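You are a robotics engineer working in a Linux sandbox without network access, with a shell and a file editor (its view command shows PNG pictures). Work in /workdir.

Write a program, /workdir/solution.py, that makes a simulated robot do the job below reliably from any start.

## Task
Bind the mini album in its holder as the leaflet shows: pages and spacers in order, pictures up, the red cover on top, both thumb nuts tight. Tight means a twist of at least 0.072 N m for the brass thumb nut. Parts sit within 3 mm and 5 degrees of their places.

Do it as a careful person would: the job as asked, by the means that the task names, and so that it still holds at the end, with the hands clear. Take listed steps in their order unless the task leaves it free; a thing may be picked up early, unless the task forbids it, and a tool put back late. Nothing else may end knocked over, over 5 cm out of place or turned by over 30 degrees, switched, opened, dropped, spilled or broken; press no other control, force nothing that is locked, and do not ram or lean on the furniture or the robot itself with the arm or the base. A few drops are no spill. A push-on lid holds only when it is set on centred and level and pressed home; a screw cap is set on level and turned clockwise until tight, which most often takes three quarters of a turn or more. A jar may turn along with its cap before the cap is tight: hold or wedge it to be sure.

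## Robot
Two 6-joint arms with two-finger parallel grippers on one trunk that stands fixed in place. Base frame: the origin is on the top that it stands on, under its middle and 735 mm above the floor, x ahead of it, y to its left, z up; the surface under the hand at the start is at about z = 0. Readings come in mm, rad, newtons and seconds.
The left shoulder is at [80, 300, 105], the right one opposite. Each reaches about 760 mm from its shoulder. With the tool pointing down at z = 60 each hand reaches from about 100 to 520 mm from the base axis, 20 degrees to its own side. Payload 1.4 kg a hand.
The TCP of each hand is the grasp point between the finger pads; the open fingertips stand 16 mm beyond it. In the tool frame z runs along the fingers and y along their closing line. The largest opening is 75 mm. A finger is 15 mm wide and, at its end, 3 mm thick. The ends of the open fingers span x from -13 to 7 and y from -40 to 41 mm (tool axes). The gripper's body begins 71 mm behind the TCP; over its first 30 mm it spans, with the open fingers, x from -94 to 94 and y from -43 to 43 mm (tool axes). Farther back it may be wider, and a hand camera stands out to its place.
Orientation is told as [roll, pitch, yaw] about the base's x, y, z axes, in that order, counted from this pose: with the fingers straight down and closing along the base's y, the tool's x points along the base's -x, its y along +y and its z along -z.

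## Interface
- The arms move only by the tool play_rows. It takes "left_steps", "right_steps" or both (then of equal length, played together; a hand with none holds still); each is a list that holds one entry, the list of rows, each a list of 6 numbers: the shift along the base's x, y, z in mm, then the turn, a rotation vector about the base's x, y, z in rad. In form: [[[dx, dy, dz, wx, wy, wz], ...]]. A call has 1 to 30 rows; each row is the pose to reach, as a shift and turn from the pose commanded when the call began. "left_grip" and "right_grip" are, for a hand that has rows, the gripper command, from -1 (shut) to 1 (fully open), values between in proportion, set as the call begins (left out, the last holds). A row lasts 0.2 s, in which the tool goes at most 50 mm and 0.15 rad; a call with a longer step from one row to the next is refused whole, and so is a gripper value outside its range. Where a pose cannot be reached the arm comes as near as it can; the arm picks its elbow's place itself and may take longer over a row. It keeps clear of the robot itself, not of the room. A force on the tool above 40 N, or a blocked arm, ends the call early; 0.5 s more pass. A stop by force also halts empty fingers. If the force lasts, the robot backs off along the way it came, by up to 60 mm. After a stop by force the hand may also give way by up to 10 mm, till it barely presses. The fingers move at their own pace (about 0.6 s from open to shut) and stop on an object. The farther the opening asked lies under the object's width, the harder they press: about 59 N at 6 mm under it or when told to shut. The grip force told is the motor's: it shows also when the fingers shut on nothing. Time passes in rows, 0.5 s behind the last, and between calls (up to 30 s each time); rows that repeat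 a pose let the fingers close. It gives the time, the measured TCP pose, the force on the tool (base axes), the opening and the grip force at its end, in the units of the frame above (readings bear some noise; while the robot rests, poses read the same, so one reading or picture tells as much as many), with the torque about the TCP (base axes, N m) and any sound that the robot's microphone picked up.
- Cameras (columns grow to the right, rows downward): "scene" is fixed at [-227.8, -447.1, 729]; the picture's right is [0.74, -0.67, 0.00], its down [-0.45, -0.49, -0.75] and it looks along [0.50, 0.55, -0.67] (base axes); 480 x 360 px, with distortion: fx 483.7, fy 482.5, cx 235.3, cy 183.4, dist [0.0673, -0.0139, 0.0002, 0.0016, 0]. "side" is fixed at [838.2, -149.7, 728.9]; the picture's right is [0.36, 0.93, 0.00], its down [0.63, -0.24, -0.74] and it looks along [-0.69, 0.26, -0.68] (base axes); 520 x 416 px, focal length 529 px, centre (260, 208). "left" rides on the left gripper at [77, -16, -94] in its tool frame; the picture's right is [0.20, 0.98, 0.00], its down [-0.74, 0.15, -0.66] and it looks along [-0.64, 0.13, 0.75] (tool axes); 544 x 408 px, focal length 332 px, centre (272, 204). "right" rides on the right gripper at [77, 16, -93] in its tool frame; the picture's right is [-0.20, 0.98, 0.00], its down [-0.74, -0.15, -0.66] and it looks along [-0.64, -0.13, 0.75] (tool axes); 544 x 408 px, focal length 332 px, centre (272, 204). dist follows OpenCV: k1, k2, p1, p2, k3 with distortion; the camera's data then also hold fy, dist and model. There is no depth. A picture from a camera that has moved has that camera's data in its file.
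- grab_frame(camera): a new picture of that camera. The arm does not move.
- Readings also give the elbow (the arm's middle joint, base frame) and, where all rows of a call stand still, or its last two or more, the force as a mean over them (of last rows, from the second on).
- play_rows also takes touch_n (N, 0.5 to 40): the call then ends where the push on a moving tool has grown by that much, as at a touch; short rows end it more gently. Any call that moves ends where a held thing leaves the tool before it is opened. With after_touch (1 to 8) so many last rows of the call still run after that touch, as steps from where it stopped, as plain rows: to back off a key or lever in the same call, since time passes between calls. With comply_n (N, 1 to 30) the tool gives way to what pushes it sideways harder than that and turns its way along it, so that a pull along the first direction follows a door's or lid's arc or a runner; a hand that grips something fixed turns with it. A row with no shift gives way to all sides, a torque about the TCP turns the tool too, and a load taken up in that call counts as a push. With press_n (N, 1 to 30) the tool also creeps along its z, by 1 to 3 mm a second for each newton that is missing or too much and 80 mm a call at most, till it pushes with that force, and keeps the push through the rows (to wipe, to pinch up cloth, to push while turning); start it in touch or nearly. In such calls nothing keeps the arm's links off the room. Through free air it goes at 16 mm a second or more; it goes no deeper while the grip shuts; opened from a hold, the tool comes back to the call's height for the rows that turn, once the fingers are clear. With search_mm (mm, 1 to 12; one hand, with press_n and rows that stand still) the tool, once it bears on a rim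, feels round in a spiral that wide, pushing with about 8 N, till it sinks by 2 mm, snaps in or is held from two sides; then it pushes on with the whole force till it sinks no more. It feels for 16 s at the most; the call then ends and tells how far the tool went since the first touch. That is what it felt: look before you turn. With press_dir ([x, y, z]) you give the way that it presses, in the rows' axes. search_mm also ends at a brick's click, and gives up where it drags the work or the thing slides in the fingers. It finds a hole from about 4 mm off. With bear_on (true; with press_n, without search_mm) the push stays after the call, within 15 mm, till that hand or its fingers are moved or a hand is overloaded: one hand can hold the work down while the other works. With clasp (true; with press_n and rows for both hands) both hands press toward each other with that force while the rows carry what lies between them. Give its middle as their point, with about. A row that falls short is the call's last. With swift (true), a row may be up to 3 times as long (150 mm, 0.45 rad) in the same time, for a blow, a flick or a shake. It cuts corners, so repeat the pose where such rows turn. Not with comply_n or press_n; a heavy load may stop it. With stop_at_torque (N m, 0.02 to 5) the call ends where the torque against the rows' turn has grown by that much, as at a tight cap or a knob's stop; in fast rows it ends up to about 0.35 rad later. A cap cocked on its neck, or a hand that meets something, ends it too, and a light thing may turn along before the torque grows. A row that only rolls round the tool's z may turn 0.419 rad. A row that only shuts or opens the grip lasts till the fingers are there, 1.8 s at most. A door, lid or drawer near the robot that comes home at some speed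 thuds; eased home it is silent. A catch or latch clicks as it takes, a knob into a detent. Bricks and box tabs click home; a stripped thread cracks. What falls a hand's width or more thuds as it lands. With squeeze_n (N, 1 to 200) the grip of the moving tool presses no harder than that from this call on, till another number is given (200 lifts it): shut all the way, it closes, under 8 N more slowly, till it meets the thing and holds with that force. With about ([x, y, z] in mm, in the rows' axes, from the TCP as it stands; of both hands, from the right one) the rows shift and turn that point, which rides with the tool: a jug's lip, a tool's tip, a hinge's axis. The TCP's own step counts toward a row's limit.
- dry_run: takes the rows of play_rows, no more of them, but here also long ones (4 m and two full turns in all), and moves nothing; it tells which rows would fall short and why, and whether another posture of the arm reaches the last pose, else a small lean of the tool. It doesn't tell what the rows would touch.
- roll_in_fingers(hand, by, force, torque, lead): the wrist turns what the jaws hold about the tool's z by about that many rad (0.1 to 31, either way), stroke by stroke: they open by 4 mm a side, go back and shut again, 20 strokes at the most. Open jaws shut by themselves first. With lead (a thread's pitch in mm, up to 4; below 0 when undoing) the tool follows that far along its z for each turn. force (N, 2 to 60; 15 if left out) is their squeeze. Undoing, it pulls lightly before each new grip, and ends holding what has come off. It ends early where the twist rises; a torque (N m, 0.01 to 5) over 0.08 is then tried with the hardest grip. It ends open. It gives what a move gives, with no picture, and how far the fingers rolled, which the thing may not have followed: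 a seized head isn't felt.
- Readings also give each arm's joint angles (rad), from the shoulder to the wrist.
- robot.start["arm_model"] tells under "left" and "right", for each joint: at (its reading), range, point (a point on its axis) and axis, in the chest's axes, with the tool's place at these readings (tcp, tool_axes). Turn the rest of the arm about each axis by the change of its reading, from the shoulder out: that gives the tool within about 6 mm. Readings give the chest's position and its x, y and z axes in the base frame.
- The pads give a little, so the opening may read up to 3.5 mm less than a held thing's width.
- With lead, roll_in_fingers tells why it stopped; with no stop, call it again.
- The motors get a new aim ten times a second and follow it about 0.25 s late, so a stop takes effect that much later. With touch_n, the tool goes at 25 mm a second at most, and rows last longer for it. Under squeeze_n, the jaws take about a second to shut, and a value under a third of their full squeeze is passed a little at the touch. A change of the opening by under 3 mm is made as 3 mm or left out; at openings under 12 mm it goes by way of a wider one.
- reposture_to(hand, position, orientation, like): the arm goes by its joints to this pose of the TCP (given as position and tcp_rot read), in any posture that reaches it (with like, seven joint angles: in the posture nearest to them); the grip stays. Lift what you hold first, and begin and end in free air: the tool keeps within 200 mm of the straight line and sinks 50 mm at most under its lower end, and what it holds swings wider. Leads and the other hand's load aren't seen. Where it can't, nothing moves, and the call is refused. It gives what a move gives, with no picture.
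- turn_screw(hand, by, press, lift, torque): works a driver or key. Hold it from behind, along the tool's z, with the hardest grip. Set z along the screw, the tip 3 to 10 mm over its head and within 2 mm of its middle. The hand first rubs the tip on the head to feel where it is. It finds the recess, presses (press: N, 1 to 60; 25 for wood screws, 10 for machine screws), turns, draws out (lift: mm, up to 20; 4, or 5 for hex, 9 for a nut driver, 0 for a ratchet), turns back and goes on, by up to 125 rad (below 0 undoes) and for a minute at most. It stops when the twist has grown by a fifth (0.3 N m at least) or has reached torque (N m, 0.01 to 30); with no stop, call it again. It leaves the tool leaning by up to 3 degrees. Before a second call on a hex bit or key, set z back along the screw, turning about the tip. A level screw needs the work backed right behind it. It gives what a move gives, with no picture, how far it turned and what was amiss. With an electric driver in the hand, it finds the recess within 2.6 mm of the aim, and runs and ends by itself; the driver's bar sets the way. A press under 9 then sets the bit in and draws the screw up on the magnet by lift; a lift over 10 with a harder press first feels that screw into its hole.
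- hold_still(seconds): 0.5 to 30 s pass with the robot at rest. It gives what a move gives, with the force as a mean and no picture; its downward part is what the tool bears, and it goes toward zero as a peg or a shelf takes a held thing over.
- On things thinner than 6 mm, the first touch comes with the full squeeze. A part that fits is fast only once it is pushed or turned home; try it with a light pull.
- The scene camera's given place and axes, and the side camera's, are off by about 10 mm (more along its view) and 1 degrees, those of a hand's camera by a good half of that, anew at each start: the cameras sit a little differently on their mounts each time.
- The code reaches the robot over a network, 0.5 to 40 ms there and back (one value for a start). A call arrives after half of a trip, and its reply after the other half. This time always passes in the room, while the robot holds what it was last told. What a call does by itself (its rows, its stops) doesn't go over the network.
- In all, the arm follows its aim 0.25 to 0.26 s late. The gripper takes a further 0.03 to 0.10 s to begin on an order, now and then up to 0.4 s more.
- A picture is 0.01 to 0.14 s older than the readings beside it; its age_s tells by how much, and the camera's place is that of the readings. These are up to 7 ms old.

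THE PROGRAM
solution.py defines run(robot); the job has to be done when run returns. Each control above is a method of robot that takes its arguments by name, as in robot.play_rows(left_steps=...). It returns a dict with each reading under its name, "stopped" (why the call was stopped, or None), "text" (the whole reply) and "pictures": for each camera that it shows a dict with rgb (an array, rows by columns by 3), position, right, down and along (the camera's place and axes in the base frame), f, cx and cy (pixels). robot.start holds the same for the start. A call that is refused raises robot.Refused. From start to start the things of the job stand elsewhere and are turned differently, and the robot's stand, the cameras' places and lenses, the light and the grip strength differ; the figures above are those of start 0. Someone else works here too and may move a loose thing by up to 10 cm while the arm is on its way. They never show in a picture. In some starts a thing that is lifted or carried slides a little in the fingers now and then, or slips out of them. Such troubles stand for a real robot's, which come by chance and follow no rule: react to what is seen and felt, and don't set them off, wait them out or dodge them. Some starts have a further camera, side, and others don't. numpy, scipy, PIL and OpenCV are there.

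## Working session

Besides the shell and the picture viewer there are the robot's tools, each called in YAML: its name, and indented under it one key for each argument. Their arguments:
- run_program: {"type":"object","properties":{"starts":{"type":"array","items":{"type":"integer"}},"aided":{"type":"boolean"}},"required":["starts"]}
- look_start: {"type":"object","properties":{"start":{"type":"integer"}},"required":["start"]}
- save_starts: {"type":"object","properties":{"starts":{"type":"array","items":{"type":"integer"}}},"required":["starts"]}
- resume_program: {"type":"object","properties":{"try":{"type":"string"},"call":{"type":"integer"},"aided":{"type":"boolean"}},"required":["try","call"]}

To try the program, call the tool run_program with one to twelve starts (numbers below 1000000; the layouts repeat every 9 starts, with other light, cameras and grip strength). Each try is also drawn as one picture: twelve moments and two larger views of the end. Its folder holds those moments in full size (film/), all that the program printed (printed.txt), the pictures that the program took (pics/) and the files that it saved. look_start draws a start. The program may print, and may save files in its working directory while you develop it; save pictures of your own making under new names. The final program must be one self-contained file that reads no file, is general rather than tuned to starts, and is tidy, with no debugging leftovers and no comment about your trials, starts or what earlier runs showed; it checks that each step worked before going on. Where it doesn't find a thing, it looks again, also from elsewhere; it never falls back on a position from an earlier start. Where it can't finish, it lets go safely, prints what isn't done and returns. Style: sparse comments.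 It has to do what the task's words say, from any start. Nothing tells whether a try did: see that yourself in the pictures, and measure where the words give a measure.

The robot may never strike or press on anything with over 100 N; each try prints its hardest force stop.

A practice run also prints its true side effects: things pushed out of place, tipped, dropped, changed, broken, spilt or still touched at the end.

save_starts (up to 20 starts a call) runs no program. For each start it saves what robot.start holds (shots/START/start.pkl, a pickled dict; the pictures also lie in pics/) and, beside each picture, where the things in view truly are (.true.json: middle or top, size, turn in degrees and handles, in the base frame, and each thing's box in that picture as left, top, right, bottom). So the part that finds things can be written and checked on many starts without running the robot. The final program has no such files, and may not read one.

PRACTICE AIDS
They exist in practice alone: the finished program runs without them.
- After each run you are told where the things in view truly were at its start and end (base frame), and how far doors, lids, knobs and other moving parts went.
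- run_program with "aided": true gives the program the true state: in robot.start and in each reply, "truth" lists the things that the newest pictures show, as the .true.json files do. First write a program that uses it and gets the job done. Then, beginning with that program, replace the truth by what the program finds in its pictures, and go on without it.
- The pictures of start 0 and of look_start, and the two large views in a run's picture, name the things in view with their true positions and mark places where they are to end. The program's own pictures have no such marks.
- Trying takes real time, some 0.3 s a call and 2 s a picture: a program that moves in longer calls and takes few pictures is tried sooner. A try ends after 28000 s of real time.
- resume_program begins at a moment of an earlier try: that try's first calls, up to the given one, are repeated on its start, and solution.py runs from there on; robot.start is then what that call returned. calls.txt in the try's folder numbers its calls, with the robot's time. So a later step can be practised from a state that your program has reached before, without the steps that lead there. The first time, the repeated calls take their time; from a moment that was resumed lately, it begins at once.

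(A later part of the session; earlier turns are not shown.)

```bash
cd /workdir && wc -l src/*.py && cat src/a_geometry.py src/b_models.py
```

```text
  124 src/a_geometry.py
  163 src/b_models.py
  158 src/c_vision.py
  271 src/d_arm.py
  657 src/e_job.py
 1373 total
"""Binds the post-bound mini album: pages and spacers onto the posts, then both thumb nuts.

Lengths are in mm, poses are 4x4 matrices. A part's frame lies in the middle of its top
face, with x along its length and y toward its hinge edge.
"""
import contextlib
import math

import cv2
import numpy as np
from scipy.spatial.transform import Rotation

DOWN = np.diag([-1.0, 1.0, -1.0])


def turn(w):
    return cv2.Rodrigues(np.asarray(w, float))[0]


def pose(p=(0, 0, 0), R=np.eye(3)):
    T = np.eye(4)
    T[:3, :3], T[:3, 3] = R, p
    return T


def flat(x, y, z, yaw=0.0):
    return pose((x, y, z), turn((0, 0, yaw)))


def tool(p, yaw=0.0, pitch=0.0, roll=0.0):
    return pose(p, Rotation.from_euler("xyz", [roll, pitch, yaw]).as_matrix() @ DOWN)


def inv(T):
    return pose(-T[:3, :3].T @ T[:3, 3], T[:3, :3].T)


def apply(T, points):
    return np.asarray(points, float) @ T[:3, :3].T + T[:3, 3]


def diff(A, B):
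    """The shift and turn, in base axes, that take pose B to pose A."""
    return np.r_[A[:3, 3] - B[:3, 3], Rotation.from_matrix(A[:3, :3] @ B[:3, :3].T).as_rotvec()]


def moved(T, d):
    return pose(T[:3, 3] + d[:3], turn(d[3:]) @ T[:3, :3])


def raised(T, dz):
    return pose((0, 0, dz)) @ T


def yaw_of(T):
    return math.atan2(-T[0, 1], T[1, 1])


def tilt_of(T):
    return math.acos(min(1.0, T[2, 2]))


def wrap(angle):
    return (angle + math.pi) % (2 * math.pi) - math.pi


def norm(v):
    return float(np.linalg.norm(v))


def spread(*sigmas):
    return np.diag(np.square(sigmas))


def lever(arm):
    """Carries a shift and turn over to a point this far from where they were given."""
    return np.block([[np.eye(3), np.cross(arm, np.eye(3))], [np.zeros((3, 3)), np.eye(3)]])


def both(R):
    return np.kron(np.eye(2), R)


class Chain:
    """Kinematics of one arm."""

    def __init__(self, start, side):
        model, chest = start["arm_model"][side], np.array(start["chest position"])
        self.used = [i for i, axis in enumerate(model["axis"]) if any(axis)]
        self.zero, self.range, self.point, self.axis = (
            np.array(model[key], float)[self.used] for key in ("at", "range", "point", "axis"))
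        self.point += chest
        self.axis /= np.linalg.norm(self.axis, axis=1)[:, None]
        self.tcp = pose(model["tcp"] + chest, Rotation.from_matrix(np.array(model["tool_axes"]).T).as_matrix())

    def forward(self, q):
        """The tool's pose, its Jacobian and the joints' places."""
        T, points, axes = np.eye(4), [], []
        for axis, point, angle in zip(self.axis, self.point, q - self.zero):
            points.append(apply(T, point))
            axes.append(T[:3, :3] @ axis)
            R = turn(axis * angle)
            T = T @ pose(point - R @ point, R)
        T, points, axes = T @ self.tcp, np.array(points), np.array(axes)
        return T, np.c_[np.cross(axes, T[:3, 3] - points), axes].T, points

    def seed(self, T):
        """Joint angles from which to seek a pose with the fingers down."""
        q, (x, y) = self.zero.copy(), T[:2, 3] - self.point[0, :2]
        q[0] = math.atan2(y, x) * self.axis[0, 2]
        q[5] = wrap(yaw_of(T) - math.atan2(y, x)) * np.sign(self.axis[5, 2])
        return q

    def inverse(self, T, q):
        """Joint angles near q for the pose T, and how far they stay from their ends (below 0: no way)."""
        scale = np.array([1, 1, 1, 200, 200, 200.0])
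        for _ in range(25):
            now, J, _ = self.forward(q)
            error, J = diff(T, now) * scale, J * scale[:, None]
            if norm(error) < 0.005:
                return q, float(np.minimum(q - self.range[:, 0], self.range[:, 1] - q).min())
            step = np.linalg.solve(J.T @ J + 4 * np.eye(6), J.T @ error)
            q = q + step * min(1.0, 0.3 / np.abs(step).max())
        return q, -1.0


# ---------------------------------------------------------------- shapes of the things
# An outline is an array of edge samples: point (3), direction (3), is-a-thin-line, curve number.

THICK, WALL, HALF_LENGTH, BEVEL = 3.0, 2.4, 60.0, 0.13
HOLE_X, HOLE_Y, HOLE_R = 40.0, 21.0, 3.22
HOLDER_Z, POST_HEIGHT, SHANK_HEIGHT, POST_R, TIP_R = 17.0, 40.0, 30.8, 2.4, 1.5
REST_Z = 9.0
NUT_R, NUT_HEIGHT, KNURL_HEIGHT, BORE_R, PITCH = 8.7, 11.0, 8.2, 2.73, 0.8
TIP_Z = 16.0
FINGER_FRONT = np.array([[6, 2.88, 14.5], [5.84, 4.09, 8], [5.7, 5.67, 0], [5.62, 7.55, -10], [5.59, 10.02, -16],
                         [5.49, 13.53, -24], [5.2, 18.9, -36], [7, 29, -56]])
FINGER_BACK = np.array([[6, 0, 16], [-5.45, 0, 16], [-9.03, 0, 12], [-14.55, 0, 6], [-19.41, 0, 0], [-31.1, 0, -16]])


def line(a, b, thin=0, step=2.0):
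    a, b = np.array(a, float), np.array(b, float)
    n = max(2, int(norm(b - a) / step))
    points = a + (np.arange(n)[:, None] + 0.5) / n * (b - a)
    return np.c_[points, np.tile((b - a) / norm(b - a), (n, 1)), np.full(n, thin)]


def ring(x, y, z, r, n=20):
    t = np.arange(n) * 2 * math.pi / n
    return np.c_[x + r * np.cos(t), y + r * np.sin(t), np.full(n, z), -np.sin(t), np.cos(t), np.zeros((n, 2))]


def outline(curves):
    return np.vstack([np.c_[curve, np.full(len(curve), i)] for i, curve in enumerate(curves)])


def box(a, b, z0, z1, x=0.0, y=0.0):
    return np.array([[x + i * a, y + j * b, z] for i in (-1, 1) for j in (-1, 1) for z in (z0, z1)])


def sides(a, b, eye):
    """Each side of a rectangle, with how far the eye stands outside it."""
    return [((a, -b), (a, b), eye[0] - a), ((a, b), (-a, b), eye[1] - b),
            ((-a, b), (-a, -b), -eye[0] - a), ((-a, -b), (a, -b), -eye[1] - b)]


def cylinder_sides(x, y, r, z0, z1, eye, step=2.0):
    toward = (eye[:2] - (x, y)) / max(norm(eye[:2] - (x, y)), 1.01 * r)
    c = r / max(norm(eye[:2] - (x, y)), 1.01 * r)
    feet = [(x, y) + r * (c * toward + s * math.sqrt(1 - c * c) * toward[::-1] * (1, -1)) for s in (-1, 1)]
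    return [line((*foot, z0), (*foot, z1), step=step) for foot in feet]


def bore(x, y, r, depth, eye):
    """A hole's upper rim, and as much of its lower rim as shows."""
    lower = ring(x, y, -depth, r, 28)
    crossing = lower[:, :2] + (eye[:2] - lower[:, :2]) * depth / (eye[2] + depth)
    return np.vstack([ring(x, y, 0, r, 28), lower[np.linalg.norm(crossing - (x, y), axis=1) < r - 0.5]])


class Sheet:
    """A page, the cover or a spacer. It is on the posts once its underside is lower than threaded."""
    in_grip, aim_limits = spread(0.8, 0.3, 0.6, 0.012, 0.012, 0.012), (0.38, 1.2, 0.04, 0.005)
    sliding = spread(4, 0, 2, 0, 0.1, 0)

    def __init__(self, name, colour, half_width=29.0):
        self.name, self.colour, self.half = name, colour, half_width
        self.is_page, self.ground = half_width > 10, REST_Z
        self.width, self.height, self.threaded = 2 * half_width, THICK, SHANK_HEIGHT - 1.2
        self.hole_y = HOLE_Y if self.is_page else 0.0
        self.holes = np.array([[-HOLE_X, self.hole_y, 0], [HOLE_X, self.hole_y, 0]])
        self.hull = box(HALF_LENGTH, half_width, -THICK, 0)
        self.patch = np.array([[x, self.hole_y + y, 0] for y in (-4, 0, 4) for x in (-54, -49, *range(-30, 31, 5), 49, 54)])
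        self.yaws = np.radians(np.arange(0, 360 if self.is_page else 180, 3))

    def edges(self, eye):
        curves = []
        for p, q, outside in sides(HALF_LENGTH - BEVEL, self.half - BEVEL, eye):
            face = WALL * max(outside, 0) / eye[2]
            levels = (0,) if face == 0 else (-WALL,) if face < 1.0 else (0, -WALL)
            curves.append(np.vstack([line((*p, z), (*q, z), step=2.0 if norm(np.subtract(p, q)) > 20 else 1.0)[1:-1]
                                     for z in levels]))
        curves += [bore(*hole[:2], HOLE_R, WALL, eye) for hole in self.holes]
        if self.is_page:
            curves.append(line((-58, 13, 0), (58, 13, 0), thin=1))
        return outline(curves)


class Holder:
    """The holder with the back cover and its posts; its frame lies on the back cover."""
    name, colour = "holder", "red"
    patch = np.array([[x, y, 0] for y in (15, 17) for x in range(-56, -42, 2)]
                     + [[x, y, 0] for y in (15, 17) for x in range(-10, 30, 3)], float)
    yaws = np.radians(np.arange(0, 360, 3))
    profile = ((-0.96, -0.75), (0, -3.95), (-0.16, -15.8))

    def __init__(self):
        self.stack = 0.0

    def edges(self, eye):
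        curves = []
        for i, (_, _, outside) in enumerate(sides(77, 45.93, eye)):
            out, z = max(self.profile, key=lambda corner: (corner[0] - outside) / (eye[2] - corner[1]))
            p, q, _ = sides(77 + out, 45.93 + out, eye)[i]
            curves.append(line((*p, z), (*q, z))[1:-1])
        curves += [ring(x, y, 0.3, 3.56) for x in (-69.06, 69.06) for y in (-37.95, 37.95)]
        if self.stack == 0:
            corners = [(-56.05, -26.05, 0), (56.05, -26.05, 0), (56.05, 12.2, 0), (-56.05, 12.2, 0)]
            curves += [line(corners[i - 1], corners[i]) for i in range(4)]
        return outline(curves)


class Posts:
    """Both posts from a height up, in the back cover's frame."""

    def __init__(self, bare_from):
        self.bare_from = min(bare_from, POST_HEIGHT - 3)

    def edges(self, eye):
        curves = []
        for x in (-HOLE_X, HOLE_X):
            curves += cylinder_sides(x, HOLE_Y, POST_R, self.bare_from, POST_HEIGHT - 2, eye, 1.0)
            shoulder, tip = ring(x, HOLE_Y, POST_HEIGHT - 2, POST_R, 36), ring(x, HOLE_Y, POST_HEIGHT, TIP_R, 36)
            lean = (tip[:, :2] - (x, HOLE_Y)) / TIP_R @ ((x, HOLE_Y) - eye[:2]) * 2 / (eye[2] - POST_HEIGHT)
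            curves.append(np.where(lean[:, None] > POST_R - TIP_R, tip, shoulder)[lean > 0])
        return outline(curves)


class Nut:
    name, colour = "thumb nut", "brass"
    is_page, ground, width, height, threaded = False, 0.0, 18.0, NUT_HEIGHT, POST_HEIGHT - 3.5
    in_grip, aim_limits = spread(6, 0.3, 8, 0.012, 0.012, 0.012), (0.4, 1.2, 0.04, 0.15)
    sliding = spread(0, 0, 0, 0, 0.1, 0)
    hole_y, holes = 0.0, np.zeros((1, 3))
    hull = np.vstack([ring(0, 0, z, 9.2, 12)[:, :3] for z in (0, -NUT_HEIGHT)])
    patch = ring(0, 0, 0, 5.8, 12)[:, :3]
    yaws = np.zeros(1)

    def edges(self, eye):
        foot = ring(0, 0, -KNURL_HEIGHT, NUT_R, 40)
        foot = foot[foot[:, :2] @ eye[:2] > NUT_R ** 2 + 0.2 * NUT_R * norm(eye[:2])]
        return outline([ring(0, 0, 0, NUT_R, 40), ring(0, 0, 0, BORE_R), foot,
                        *cylinder_sides(0, 0, NUT_R, 1 - KNURL_HEIGHT, -1, eye, 1.0)])


class Fingers:
    """The open fingers in the tool's frame."""

    def __init__(self, gap):
        self.gap = gap

    def placed(self, points, side):
        return points * (1, side, 1) + (0, side * self.gap / 2, 0)

    def edges(self, eye=None):
        curves = []
        for side in (-1, 1):
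            for path in (FINGER_FRONT[:6], FINGER_BACK):
                path = self.placed(path, side)
                curves.append(np.vstack([line(a, b, step=1.0) for a, b in zip(path, path[1:])]))
        return outline(curves)

    def hulls(self):
        slices = [np.array([[x, y, z], [x, 0, z], [back, 0, z], [back, 0.8 * y, z]]) for x, y, z, back in (
            (6, 2.6, 16, -5.5), (5.7, 5.7, 0, -19.5), (5.6, 7.6, -10, -27), (5.5, 13.6, -24, -38),
            (5.5, 19.5, -36, -50), (8, 31, -58, -75))]
        return [self.placed(np.vstack(pair), side) for side in (-1, 1) for pair in zip(slices, slices[1:])]
```

```bash
cd /workdir && cat src/c_vision.py
```

```text
# ---------------------------------------------------------------- vision

# Each colour: hue and its tolerance in degrees, least and greatest saturation.
COLOURS = {"blue": (213, 16, 0.35, 1.0), "yellow": (49, 12, 0.42, 1.0), "pink": (328, 24, 0.14, 0.56),
           "green": (102, 24, 0.33, 1.0), "red": (354, 13, 0.52, 1.0), "white": (0, 999, 0.0, 0.2),
           "brown": (29, 12, 0.28, 0.78), "brass": (41, 12, 0.5, 1.0)}


def sample(image, uv):
    uv = np.clip(uv, -1e4, 1e4).astype(np.float32)
    grid = uv if uv.ndim == 3 else uv[None]
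    values = cv2.remap(image, grid[..., 0], grid[..., 1], cv2.INTER_LINEAR)
    return values if uv.ndim == 3 else values[0]


def likeness(rgb, colour):
    hue, spread, low, high = COLOURS[colour]
    hsv = cv2.cvtColor(np.atleast_3d(rgb).reshape(-1, 1, 3).astype(np.float32), cv2.COLOR_RGB2HSV)[:, 0]
    off = np.abs((hsv[:, 0] - hue + 180) % 360 - 180)
    margin = np.minimum((spread - off) / 6, np.minimum(hsv[:, 1] - low + (low == 0), high - hsv[:, 1] + (high == 1)) / 0.08)
    return np.clip(0.5 + margin, 0, 1).reshape(rgb.shape[:-1]).astype(np.float32)


class Fit:
    """A thing's pose T as found in one picture, with how well it is known and how well the edges agree."""

    def __init__(self, T, information, good, seen, curve):
        self.T, self.information, self.curve = T, information, curve
        self.good, self.seen = good, seen
        self.visible = float(seen.mean())
        self.support = float(good.sum() / max(seen.sum(), 1))

    def support_of(self, *curves):
        chosen = np.isin(self.curve, curves)
        return float(self.good[chosen].sum() / max(self.seen[chosen].sum(), 0.3 * chosen.sum(), 1))


class Shot:
    """A picture, the pose T of the camera that took it, and the pixels that are known to be blocked."""

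    def __init__(self, picture, T):
        self.image = picture["rgb"].astype(np.float32)
        self.f, self.centre = picture["f"], np.array([picture["cx"], picture["cy"]]) - 0.5
        self.T = T
        self.free = np.zeros(self.image.shape[:2], np.uint8)
        self.free[3:-3, 3:-3] = 1
        pixels = self.image[:240:4, ::4].reshape(-1, 3) + 1
        grey = pixels[(pixels.min(1) > 0.72 * pixels.max(1)) & (pixels.min(1) > 70) & (pixels.max(1) < 250)]
        self.balance = np.median(grey.mean(1, keepdims=True) / grey, axis=0) if len(grey) > 200 else np.ones(3)

    def project(self, T, points):
        X = apply(inv(self.T) @ T, points)
        return X[..., :2] / np.maximum(X[..., 2:], 1.0) * self.f + self.centre

    def ray_to(self, uv, z):
        ray = np.c_[(np.atleast_2d(uv) - self.centre) / self.f, np.ones(len(np.atleast_2d(uv)))] @ self.T[:3, :3].T
        return self.T[:3, 3] + ray * ((z - self.T[2, 3]) / np.minimum(ray[:, 2:], -1e-3))

    def without(self, T, hulls, margin=2):
        """The same picture with what lies behind these convex bodies left out."""
        shot = object.__new__(Shot)
        shot.__dict__.update(self.__dict__, free=self.free.copy())
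        for hull in hulls:
            corners = cv2.convexHull(np.clip(self.project(T, hull), -3000, 3000).round().astype(np.int32))
            cv2.fillConvexPoly(shot.free, corners, 0)
            cv2.polylines(shot.free, [corners], True, 0, 2 * margin + 1)
        return shot

    def sees(self, T, points):
        return sample(self.free.astype(np.float32), self.project(T, points)) > 0.99

    def colour_match(self, thing, T):
        seen = self.sees(T, thing.patch)
        rgb = sample(self.image, self.project(T, thing.patch))[seen] * self.balance
        return float(likeness(rgb, thing.colour).mean()) if seen.sum() > 3 else 0.0

    def trace(self, T, edges, reach):
        """For each edge sample: its normal in the picture, how far off the picture's edge lies, its contrast."""
        uv = self.project(T, edges[:, :3])
        along = self.project(T, edges[:, :3] + 0.1 * edges[:, 3:6]) - uv
        along /= np.linalg.norm(along, axis=1)[:, None] + 1e-9
        normal = along[:, ::-1] * (1, -1)
        offsets = np.arange(-reach - 2, reach + 2.01, 0.5)
        across = uv[:, None] + offsets[None, :, None] * normal[:, None]
        profile = sum(sample(self.image, across + k * along[:, None]) for k in (-1, 0, 1)) / 3
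        grey = profile.mean(2)
        step = np.linalg.norm(profile[:, 5:-1] + profile[:, 4:-2] - profile[:, 2:-4] - profile[:, 1:-5], axis=2) / 3
        before, after = profile[:, :-6], profile[:, 6:]
        ridge = np.linalg.norm((before + after) / 2 - profile[:, 3:-3], axis=2) - np.linalg.norm(before - after, axis=2) / 4
        response, offsets = np.where(edges[:, 6:7] > 0, np.maximum(ridge, 0) / 1.5, step), offsets[3:-3]
        left, middle, right = response[:, :-2], response[:, 1:-1], response[:, 2:]
        merit = np.sqrt(middle) * np.exp(-(offsets[1:-1] / reach) ** 2) * ((middle >= left) & (middle > right))
        rows, best = np.arange(len(uv)), merit.argmax(1)
        left, middle, right = left[rows, best], middle[rows, best], right[rows, best]
        offset = offsets[best + 1] + 0.25 * np.clip((right - left) / np.maximum(2 * middle - left - right, 1e-6), -1, 1)
        contrast = middle / (grey[rows, best + 4] + 30) * (merit[rows, best] > 0)
        seen = sample(self.free.astype(np.float32), uv) > 0.99
        return uv, normal, offset, contrast * seen, seen

    def fit(self, thing, T, doubt, reaches=(6, 4, 3, 2, 1.5, 1.5), expected=None):
        """Pulls the thing's outline onto the picture's edges. doubt: the covariance (own axes) round expected."""
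        prior, expected = np.linalg.inv(doubt), T if expected is None else expected
        for reach in reaches:
            edges = thing.edges(apply(inv(T), self.T[:3, 3]))
            uv, normal, offset, contrast, seen = self.trace(T, edges, reach)
            J = np.stack([((self.project(T @ moved(np.eye(4), d * 1e-4), edges[:, :3]) - uv) * normal).sum(1) * 1e4
                          for d in np.eye(6)], axis=1)
            away, step = diff(inv(T) @ expected, np.eye(4)), np.zeros(6)
            for scale in np.array([1.0, 0.6, 0.4, 0.3, 0.3]) * reach:
                weight = np.clip(contrast / 0.1 - 0.25, 0, 1) / (1 + ((offset - J @ step) / scale) ** 2) ** 2 / reach ** 2
                information = J.T @ (J * weight[:, None])
                step = np.linalg.solve(information + prior, J.T @ (weight * offset) + prior @ away)
            T = T @ moved(np.eye(4), step)
        good = seen & (contrast > 0.04) & (np.abs(offset - J @ step) < 0.9)
        return Fit(T, information, good, seen, edges[:, 7])

    def best_fit(self, thing, starts, doubt, expected, reaches=(4, 3, 2, 1.5, 1.5)):
        """The best of the fits from these poses; neighbouring edges may lead a single one astray."""
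        fit = max((self.fit(thing, T, doubt, reaches, expected) for T in starts), key=lambda f: f.good.sum())
        ahead = np.r_[(fit.T[:3, 3] - self.T[:3, 3])[:2], 0]
        others = [self.fit(thing, pose(way * ahead / norm(ahead)) @ fit.T, doubt, (2, 1.5, 1.5), expected) for way in (-1.4, 1.4)]
        return max([fit] + others, key=lambda f: f.good.sum())

    def search(self, thing, plane, half, yaws, count, cell=1.5):
        """The likeliest poses of a thing that lies in the xy plane of a frame, up to half from its origin."""
        edges = thing.edges(np.array([0, 0, 1e4]))
        edges = edges[edges[:, 2] > -2]
        size = int(np.linalg.norm(edges[:, :2], axis=1).max() / cell) + 4
        n = int(half / cell) + size
        fine = (np.arange(4 * n + 2) - 2 * n - 0.5) * cell / 2
        uv = self.project(plane, np.stack([*np.meshgrid(fine, fine), np.zeros((len(fine),) * 2)], axis=2))
        free = cv2.erode(sample(self.free, uv), np.ones((3, 3), np.uint8))
        view = sample(self.image, uv)
        log = cv2.GaussianBlur(np.log(view + 30), (0, 0), 0.8)
        gx, gy = cv2.Sobel(log, cv2.CV_32F, 1, 0), cv2.Sobel(log, cv2.CV_32F, 0, 1)
        power = np.sqrt((gx * gx + gy * gy).sum(2))
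        gain = free / (power * power + 0.25)
        layers = np.dstack([(gx * gx - gy * gy).sum(2) * gain, 2 * (gx * gy).sum(2) * gain,
                            likeness(view * self.balance, thing.colour) * free]).astype(np.float32)
        layers = cv2.GaussianBlur(cv2.resize(layers, (2 * n + 1,) * 2, interpolation=cv2.INTER_AREA), (0, 0), 0.8)
        scores = []
        for yaw in yaws:
            R, template = turn((0, 0, yaw)), np.zeros((2 * size + 1, 2 * size + 1, 3), np.float32)
            cells = np.round(edges[:, :3] @ R.T / cell).astype(int) + size
            angle = 2 * (np.arctan2(edges[:, 4], edges[:, 3]) + yaw)
            np.add.at(template, (cells[:, 1], cells[:, 0]), -np.c_[np.cos(angle), np.sin(angle), 0 * angle] / len(edges))
            cells = np.round(thing.patch @ R.T / cell).astype(int) + size
            np.add.at(template, (cells[:, 1], cells[:, 0], 2), (0.1 if thing.colour == "white" else 0.4) / len(cells))
            scores.append(cv2.matchTemplate(layers, template, cv2.TM_CCORR))
        scores, found = np.array(scores), []
        for _ in range(count):
            k, row, col = np.unravel_index(scores.argmax(), scores.shape)
            found.append(plane @ flat((col - n + size) * cell, (row - n + size) * cell, 0, yaws[k]))
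            alike = np.abs(wrap(np.asarray(yaws) - yaws[k])) < 0.2
            scores[alike, max(row - 2, 0):row + 3, max(col - 2, 0):col + 3] = -1
        return found
```

```bash
cd /workdir && cat src/d_arm.py
```

```text
# ---------------------------------------------------------------- arms

class Trouble(Exception):
    """A step did not work."""


class Calibration:
    """Kalman filter for how far each hand truly is from its readings, and for the holder's place."""
    LOCAL = np.array([0.5] * 3 + [0.004] * 3)
    ARM = np.r_[[0.04] * 6, [0.02] * 3, [6] * 3, [0.02] * 3, [2] * 3, [0.015] * 3, LOCAL]

    def __init__(self):
        self.P = spread(*self.ARM, *self.ARM, 40, 40, 0.2)
        self.x = np.zeros(len(self.P))
        self.first_seen = None

    @property
    def holder(self):
        return self.first_seen @ flat(*self.x[-3:-1], 0, self.x[-1])

    def basis(self, index, T, J):
        """The effect on the hand of joint zeros, sag, the arm's footing, the hand's seat and a local rest."""
        B, n = np.zeros((6, len(self.x))), len(self.ARM)
        B[:, index * n:(index + 1) * n] = np.c_[J, J[:, 1:4] * J[2, 1:4] / 300, lever(T[:3, 3] - (250, 80, 0)),
                                                both(T[:3, :3]), np.eye(6)]
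        return B

    def forget(self, index, travel):
        local = np.arange(-6, 0) + (index + 1) * len(self.ARM)
        keep = math.exp(-travel / 0.6) * (1 - 0.1 * min(1.0, travel / 0.004))
        self.x[local] *= keep
        self.P[local] *= keep
        self.P[:, local] *= keep
        self.P[local, local] += (1 - keep ** 2) * self.LOCAL ** 2

    def loosen(self, index):
        """Allows for a hand that has been pushed off its readings."""
        local = np.arange(-6, 0) + (index + 1) * len(self.ARM)
        self.P[local] = self.P[:, local] = 0
        self.P[local, local] = np.square([1.8] * 3 + [0.005] * 3)
        self.x[local[3:]] = 0

    def learn(self, H, doubt, offset, information):
        gain = self.P @ H.T @ np.linalg.inv(doubt)
        self.x += gain @ offset
        self.P -= gain @ (doubt - np.linalg.inv(np.linalg.inv(doubt) + information)) @ gain.T


def camera_pose(picture):
    axes = np.c_[picture["right"], picture["down"], picture["along"]]
    return pose(picture["position"], Rotation.from_matrix(axes).as_matrix())


class Arm:
    """One arm with its camera. told is the pose that is read, aim the one commanded, hand the true one."""
    DEAD_BAND = np.array([0.007, 0.018, 0.014, 0.009, 0.010, 0.010])
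    ALL, WRIST, SHOULDER, UP = [0, 1, 2, 3, 4, 5], [3, 4, 5], [1], np.eye(6)[2]

    def __init__(self, robot, side, calibration):
        self.robot, self.side, self.calibration = robot, side, calibration
        self.index, self.sign = (0, 1) if side == "left" else (1, -1)
        self.chain, self.told = Chain(robot.start, side), None
        self.read(robot.start)
        self.aim, self.aim_known, self.band = self.told, True, np.array([-self.DEAD_BAND, self.DEAD_BAND])
        self.told_mount = self.mount = inv(self.told) @ camera_pose(robot.start["pictures"][side])

    def read(self, reply):
        self.q = np.array(reply[self.side + "_joint angles"])[self.chain.used]
        by_joints, self.J, _ = self.chain.forward(self.q)
        self.gap, self.force = reply[self.side + "_finger_gap"], np.array(reply[self.side + "_ft_force"])
        self.twist = reply[self.side + "_wrist_torque"][2]
        roll, pitch, yaw = reply[self.side + "_tcp_rot"]
        told = tool(reply[self.side + "_position"], yaw, pitch, roll)
        self.set_told(moved(told, diff(by_joints, told) / 2))

    def set_told(self, told):
        if self.told is not None:
            self.calibration.forget(self.index, norm(diff(told, self.told) * ([1 / 300] * 3 + [1] * 3)))
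        self.told = told

    @property
    def hand(self):
        return moved(self.told, self.calibration.basis(self.index, self.told, self.J) @ self.calibration.x)

    @property
    def lag(self):
        return np.linalg.solve(self.J, diff(self.aim, self.told))

    def solve(self, goal):
        """The reading at which the hand is at a true pose, its joint angles and the room that they have left."""
        told, q = goal, self.chain.seed(goal)
        for _ in range(3):
            q, room = self.chain.inverse(told, q)
            if room <= -1:
                break
            told = moved(goal, -self.calibration.basis(self.index, told, self.chain.forward(q)[1]) @ self.calibration.x)
        return told, q, room

    def is_free(self, *goals):
        """Whether the arm reaches these poses in turn without meeting the robot."""
        rows = [diff(self.solve(goal)[0], self.aim).tolist() for goal in goals]
        return "fall short" not in self.robot.dry_run(**{self.side + "_steps": [rows]})["text"]

    def play(self, path, grip=None, **options):
        """Runs through the commanded poses."""
        if grip is not None:
            options[self.side + "_grip"] = float(np.clip(grip / 37.5 - 1, -1, 1))
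        for first in range(0, len(path), 30):
            part = path[first:first + 30]
            options[self.side + "_steps"] = [[diff(T, self.aim).tolist() for T in part]]
            self.reply = self.robot.play_rows(**options)
            self.read(self.reply)
            if self.reply["stopped"] or "out of reach" in self.reply["text"]:
                print("   short:", self.side, self.reply["stopped"], [l for l in self.reply["text"].splitlines() if "reach" in l])  # DEV
                self.aim, self.aim_known = self.told, False
                raise Trouble(f"the {self.side} arm stopped short")
            self.aim = part[-1]

    def renew_aim(self):
        """A stop leaves the commanded pose unknown; in free air, this sets it anew."""
        goal = raised(self.told, 5)
        angles = Rotation.from_matrix(goal[:3, :3] @ DOWN).as_euler("xyz")
        self.read(self.robot.reposture_to(hand=self.side, position=goal[:3, 3].tolist(), orientation=angles.tolist(),
                                          like=list(self.reply[self.side + "_joint angles"])))
        self.aim, self.aim_known = goal, True

    def within_range(self, q):
        return np.clip(q, self.chain.range[:, 0] + 0.015, self.chain.range[:, 1] - 0.015)

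    def follow(self, joints, unhindered=True, **options):
        """Runs through these joint angles, leading each joint by its dead band."""
        q, lag, path = self.chain.inverse(self.told, self.q)[0], self.lag, []
        for target in joints:
            lag = np.clip(lag + 5 * (target - q), *self.band)
            path.append(self.chain.forward(self.within_range(target + lag))[0])
            q, drive = target, target - q
        self.play(self.spaced(path), **options)
        if unhindered and norm(self.force) < 6:
            for end, way in enumerate((-1, 1)):
                sliding = (way * drive > 0.002) & (lag == self.band[end])
                seen = way * np.clip(way * self.lag, 0.5 * self.DEAD_BAND, 1.8 * self.DEAD_BAND)
                self.band[end] += 0.25 * sliding * (seen - self.band[end])

    def spaced(self, aims, step=45.0):
        path = [self.aim]
        for aim in aims:
            start, d = path[-1], diff(aim, path[-1])
            n = max(1, math.ceil(norm(d[:3]) / step), math.ceil(norm(d[3:]) / 0.14))
            path += [moved(start, d * (i + 1) / n) for i in range(n)]
        return path[1:] + path[-1:]

    def go(self, goal, step=12.0, **options):
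        """Moves the hand in a straight line to a true pose."""
        d, q, joints = diff(self.solve(goal)[0], self.told), self.q, []
        n = max(2, math.ceil(max(norm(d[:3]), 200 * norm(d[3:])) / step))
        for i in range(n):
            q = self.chain.inverse(moved(self.told, d * (i + 1) / n), q)[0]
            joints.append(q)
        self.follow(joints, **options)

    def travel(self, goal, **options):
        """Swings the hand through the air to a true pose, no lower than its way's ends."""
        (told, end, _), joints = self.solve(goal), []
        n = 3 + math.ceil(max(norm(told[:3, 3] - self.told[:3, 3]) / 24, np.abs(end - self.q).max() / 0.09))
        for i in range(1, n + 1):
            part = (i / n + 0.5 - 0.5 * math.cos(math.pi * i / n)) / 2
            q = self.q + part * (end - self.q)
            T = self.chain.forward(q)[0]
            sag = self.told[2, 3] + part * (told[2, 3] - self.told[2, 3]) - T[2, 3]
            joints.append(self.chain.inverse(raised(T, sag), q)[0] if sag > 0 else q)
        self.follow(joints, **options)

    def error(self, goal, point):
        return np.r_[apply(goal, point) - apply(self.hand, point), diff(goal, self.hand)[3:]]

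    def jacobian(self, point):
        return lever(self.hand[:3, :3] @ point) @ self.J

    def joint_steps(self, error, point, joints, weights):
        dq = np.zeros(6)
        dq[joints] = np.linalg.lstsq(self.jacobian(point)[:, joints] * np.c_[weights], error * weights, rcond=None)[0]
        return dq

    def lead_for(self, dq):
        """How far the command has to lead the joints to turn them by dq; the others rest within their dead bands."""
        way, lag = np.sign(dq) * (np.abs(dq) > 0.001), self.lag
        band = np.abs(np.where(way > 0, self.band[1], self.band[0]))
        pushed = way * np.clip(way * lag, 0.8 * band, band + 0.004) + dq
        return np.where(way != 0, pushed, 0.3 * lag + 0.7 * self.band.mean(0))

    def lead_by(self, leads, step):
        leads = self.within_range(self.q + np.clip(leads, -0.07, 0.07)) - self.q
        self.play(self.spaced([moved(self.told, self.J @ lead) for lead in leads], step))

    def nudge(self, error, point, joints, weights):
        """Works off an error at a point of the hand with these joints alone; friction holds the others."""
        self.lead_by([self.lead_for(self.joint_steps(error, point, joints, weights))], 4.0)

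    def lift(self, dz, point):
        self.nudge(dz * self.UP, point, self.SHOULDER, self.UP)

    def rub(self, error, point):
        """Presses down with the shoulder while the wrist rocks a point to and fro round its goal, along the hand's x."""
        lead, before, leads = self.lead_for(self.joint_steps(error, point, self.SHOULDER, self.UP)), 0, []
        for way in (1, -1, 0):
            dq = self.joint_steps(error + np.r_[1.7 * way * self.hand[:3, 0], 0, 0, 0], point, self.WRIST, [1, 1, 0, 0, 0, 40])
            leads.append(np.r_[lead[:3], (dq + np.where(dq > before, self.band[1], self.band[0]))[3:]])
            before = dq
        self.lead_by(leads, 1.6)

    def excess(self, goal, point, limits):
        """The errors sideways, in height, in tilt and in yaw, as shares of their limits."""
        error = self.error(goal, point)
        return np.array([norm(error[:2]), abs(error[2]), norm(error[3:5]), abs(error[5])]) / limits

    def settle(self, goal, point, limits, tries=5):
        for _ in range(tries):
            error, excess = self.error(goal, point), self.excess(goal, point, limits)
            if excess.max() < 1:
                return
            if excess[2] > 1 or norm(error[:3]) > 6:
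                self.nudge(error, point, self.ALL, [1, 1, 1, 150, 150, 150])
            elif excess[1] > 0.8:
                self.nudge(error, point, self.WRIST + self.SHOULDER, [1, 1, 1, 0, 0, 0.2 / limits[3]])
            else:
                self.nudge(error, point, self.WRIST, [1, 1, 0, 0, 0, 0.2 / limits[3]])

    def grip(self, opening, squeeze=None):
        options = {} if squeeze is None else {"squeeze_n": squeeze}
        self.play([self.aim] * (2 if opening else 5), grip=opening, **options)

    def look(self):
        picture = self.robot.grab_frame(camera=self.side)["pictures"][self.side]
        self.set_told(camera_pose(picture) @ inv(self.told_mount))
        self.picture = picture
        return Shot(picture, self.hand @ self.mount).without(self.hand, Fingers(self.gap).hulls())

    def find_mount(self, pictures):
        """Finds where the camera really sits from the open fingers, which stay sharp in the mean of many pictures."""
        shot = Shot(dict(pictures[0], rgb=np.mean([p["rgb"] for p in pictures], axis=0)), self.told_mount)
        fingers = Fingers(self.gap)
        edges = fingers.edges()
        log = cv2.GaussianBlur(np.log(shot.image.mean(2) + 10), (0, 0), 2)
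        slope = np.dstack([cv2.Sobel(log, cv2.CV_32F, 1, 0), cv2.Sobel(log, cv2.CV_32F, 0, 1)])
        outward = shot.trace(np.eye(4), edges, 2)[1] * np.where(np.isin(edges[:, 7], (0, 3)), -1, 1)[:, None]
        shifts = np.stack(np.meshgrid(*[np.arange(-16, 16.1, 2)] * 3), axis=-1).reshape(-1, 3)
        score = np.tanh((sample(slope, shot.project(np.eye(4), edges[:, :3] + shifts[:, None])) * outward).sum(2)).mean(1)
        fit = shot.fit(fingers, pose(shifts[score.argmax()]), spread(20, 20, 20, 0.012, 0.012, 0.012), expected=np.eye(4))
        print("   mount", self.side, round(fit.support, 2))  # DEV
        if fit.support < 0.4:
            raise Trouble(f"the {self.side} camera does not show the fingers")
        self.mount = inv(fit.T) @ self.told_mount

    def doubt(self, T, own):
        """How the filter's state shows in a thing's apparent pose, and that pose's covariance."""
        basis = self.calibration.basis(self.index, self.told, self.J)
        H = -both(T[:3, :3].T) @ lever(T[:3, 3] - self.hand[:3, 3]) @ basis
        if own is None:
            H[[0, 1, 5], [-3, -2, -1]] = 1
            own = spread(0.05, 0.05, 0.05, 0.001, 0.001, 0.001)
        return H, H @ self.calibration.P @ H.T + own

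    def learn(self, shot, fit, expected, own):
        """Takes a fit into the calibration; gives the thing's pose as it stands after that."""
        H, doubt = self.doubt(expected, own)
        seen = inv(shot.T) @ fit.T
        self.calibration.learn(H, doubt, diff(inv(expected) @ fit.T, np.eye(4)), fit.information)
        shot.T = self.hand @ self.mount
        return shot.T @ seen
```

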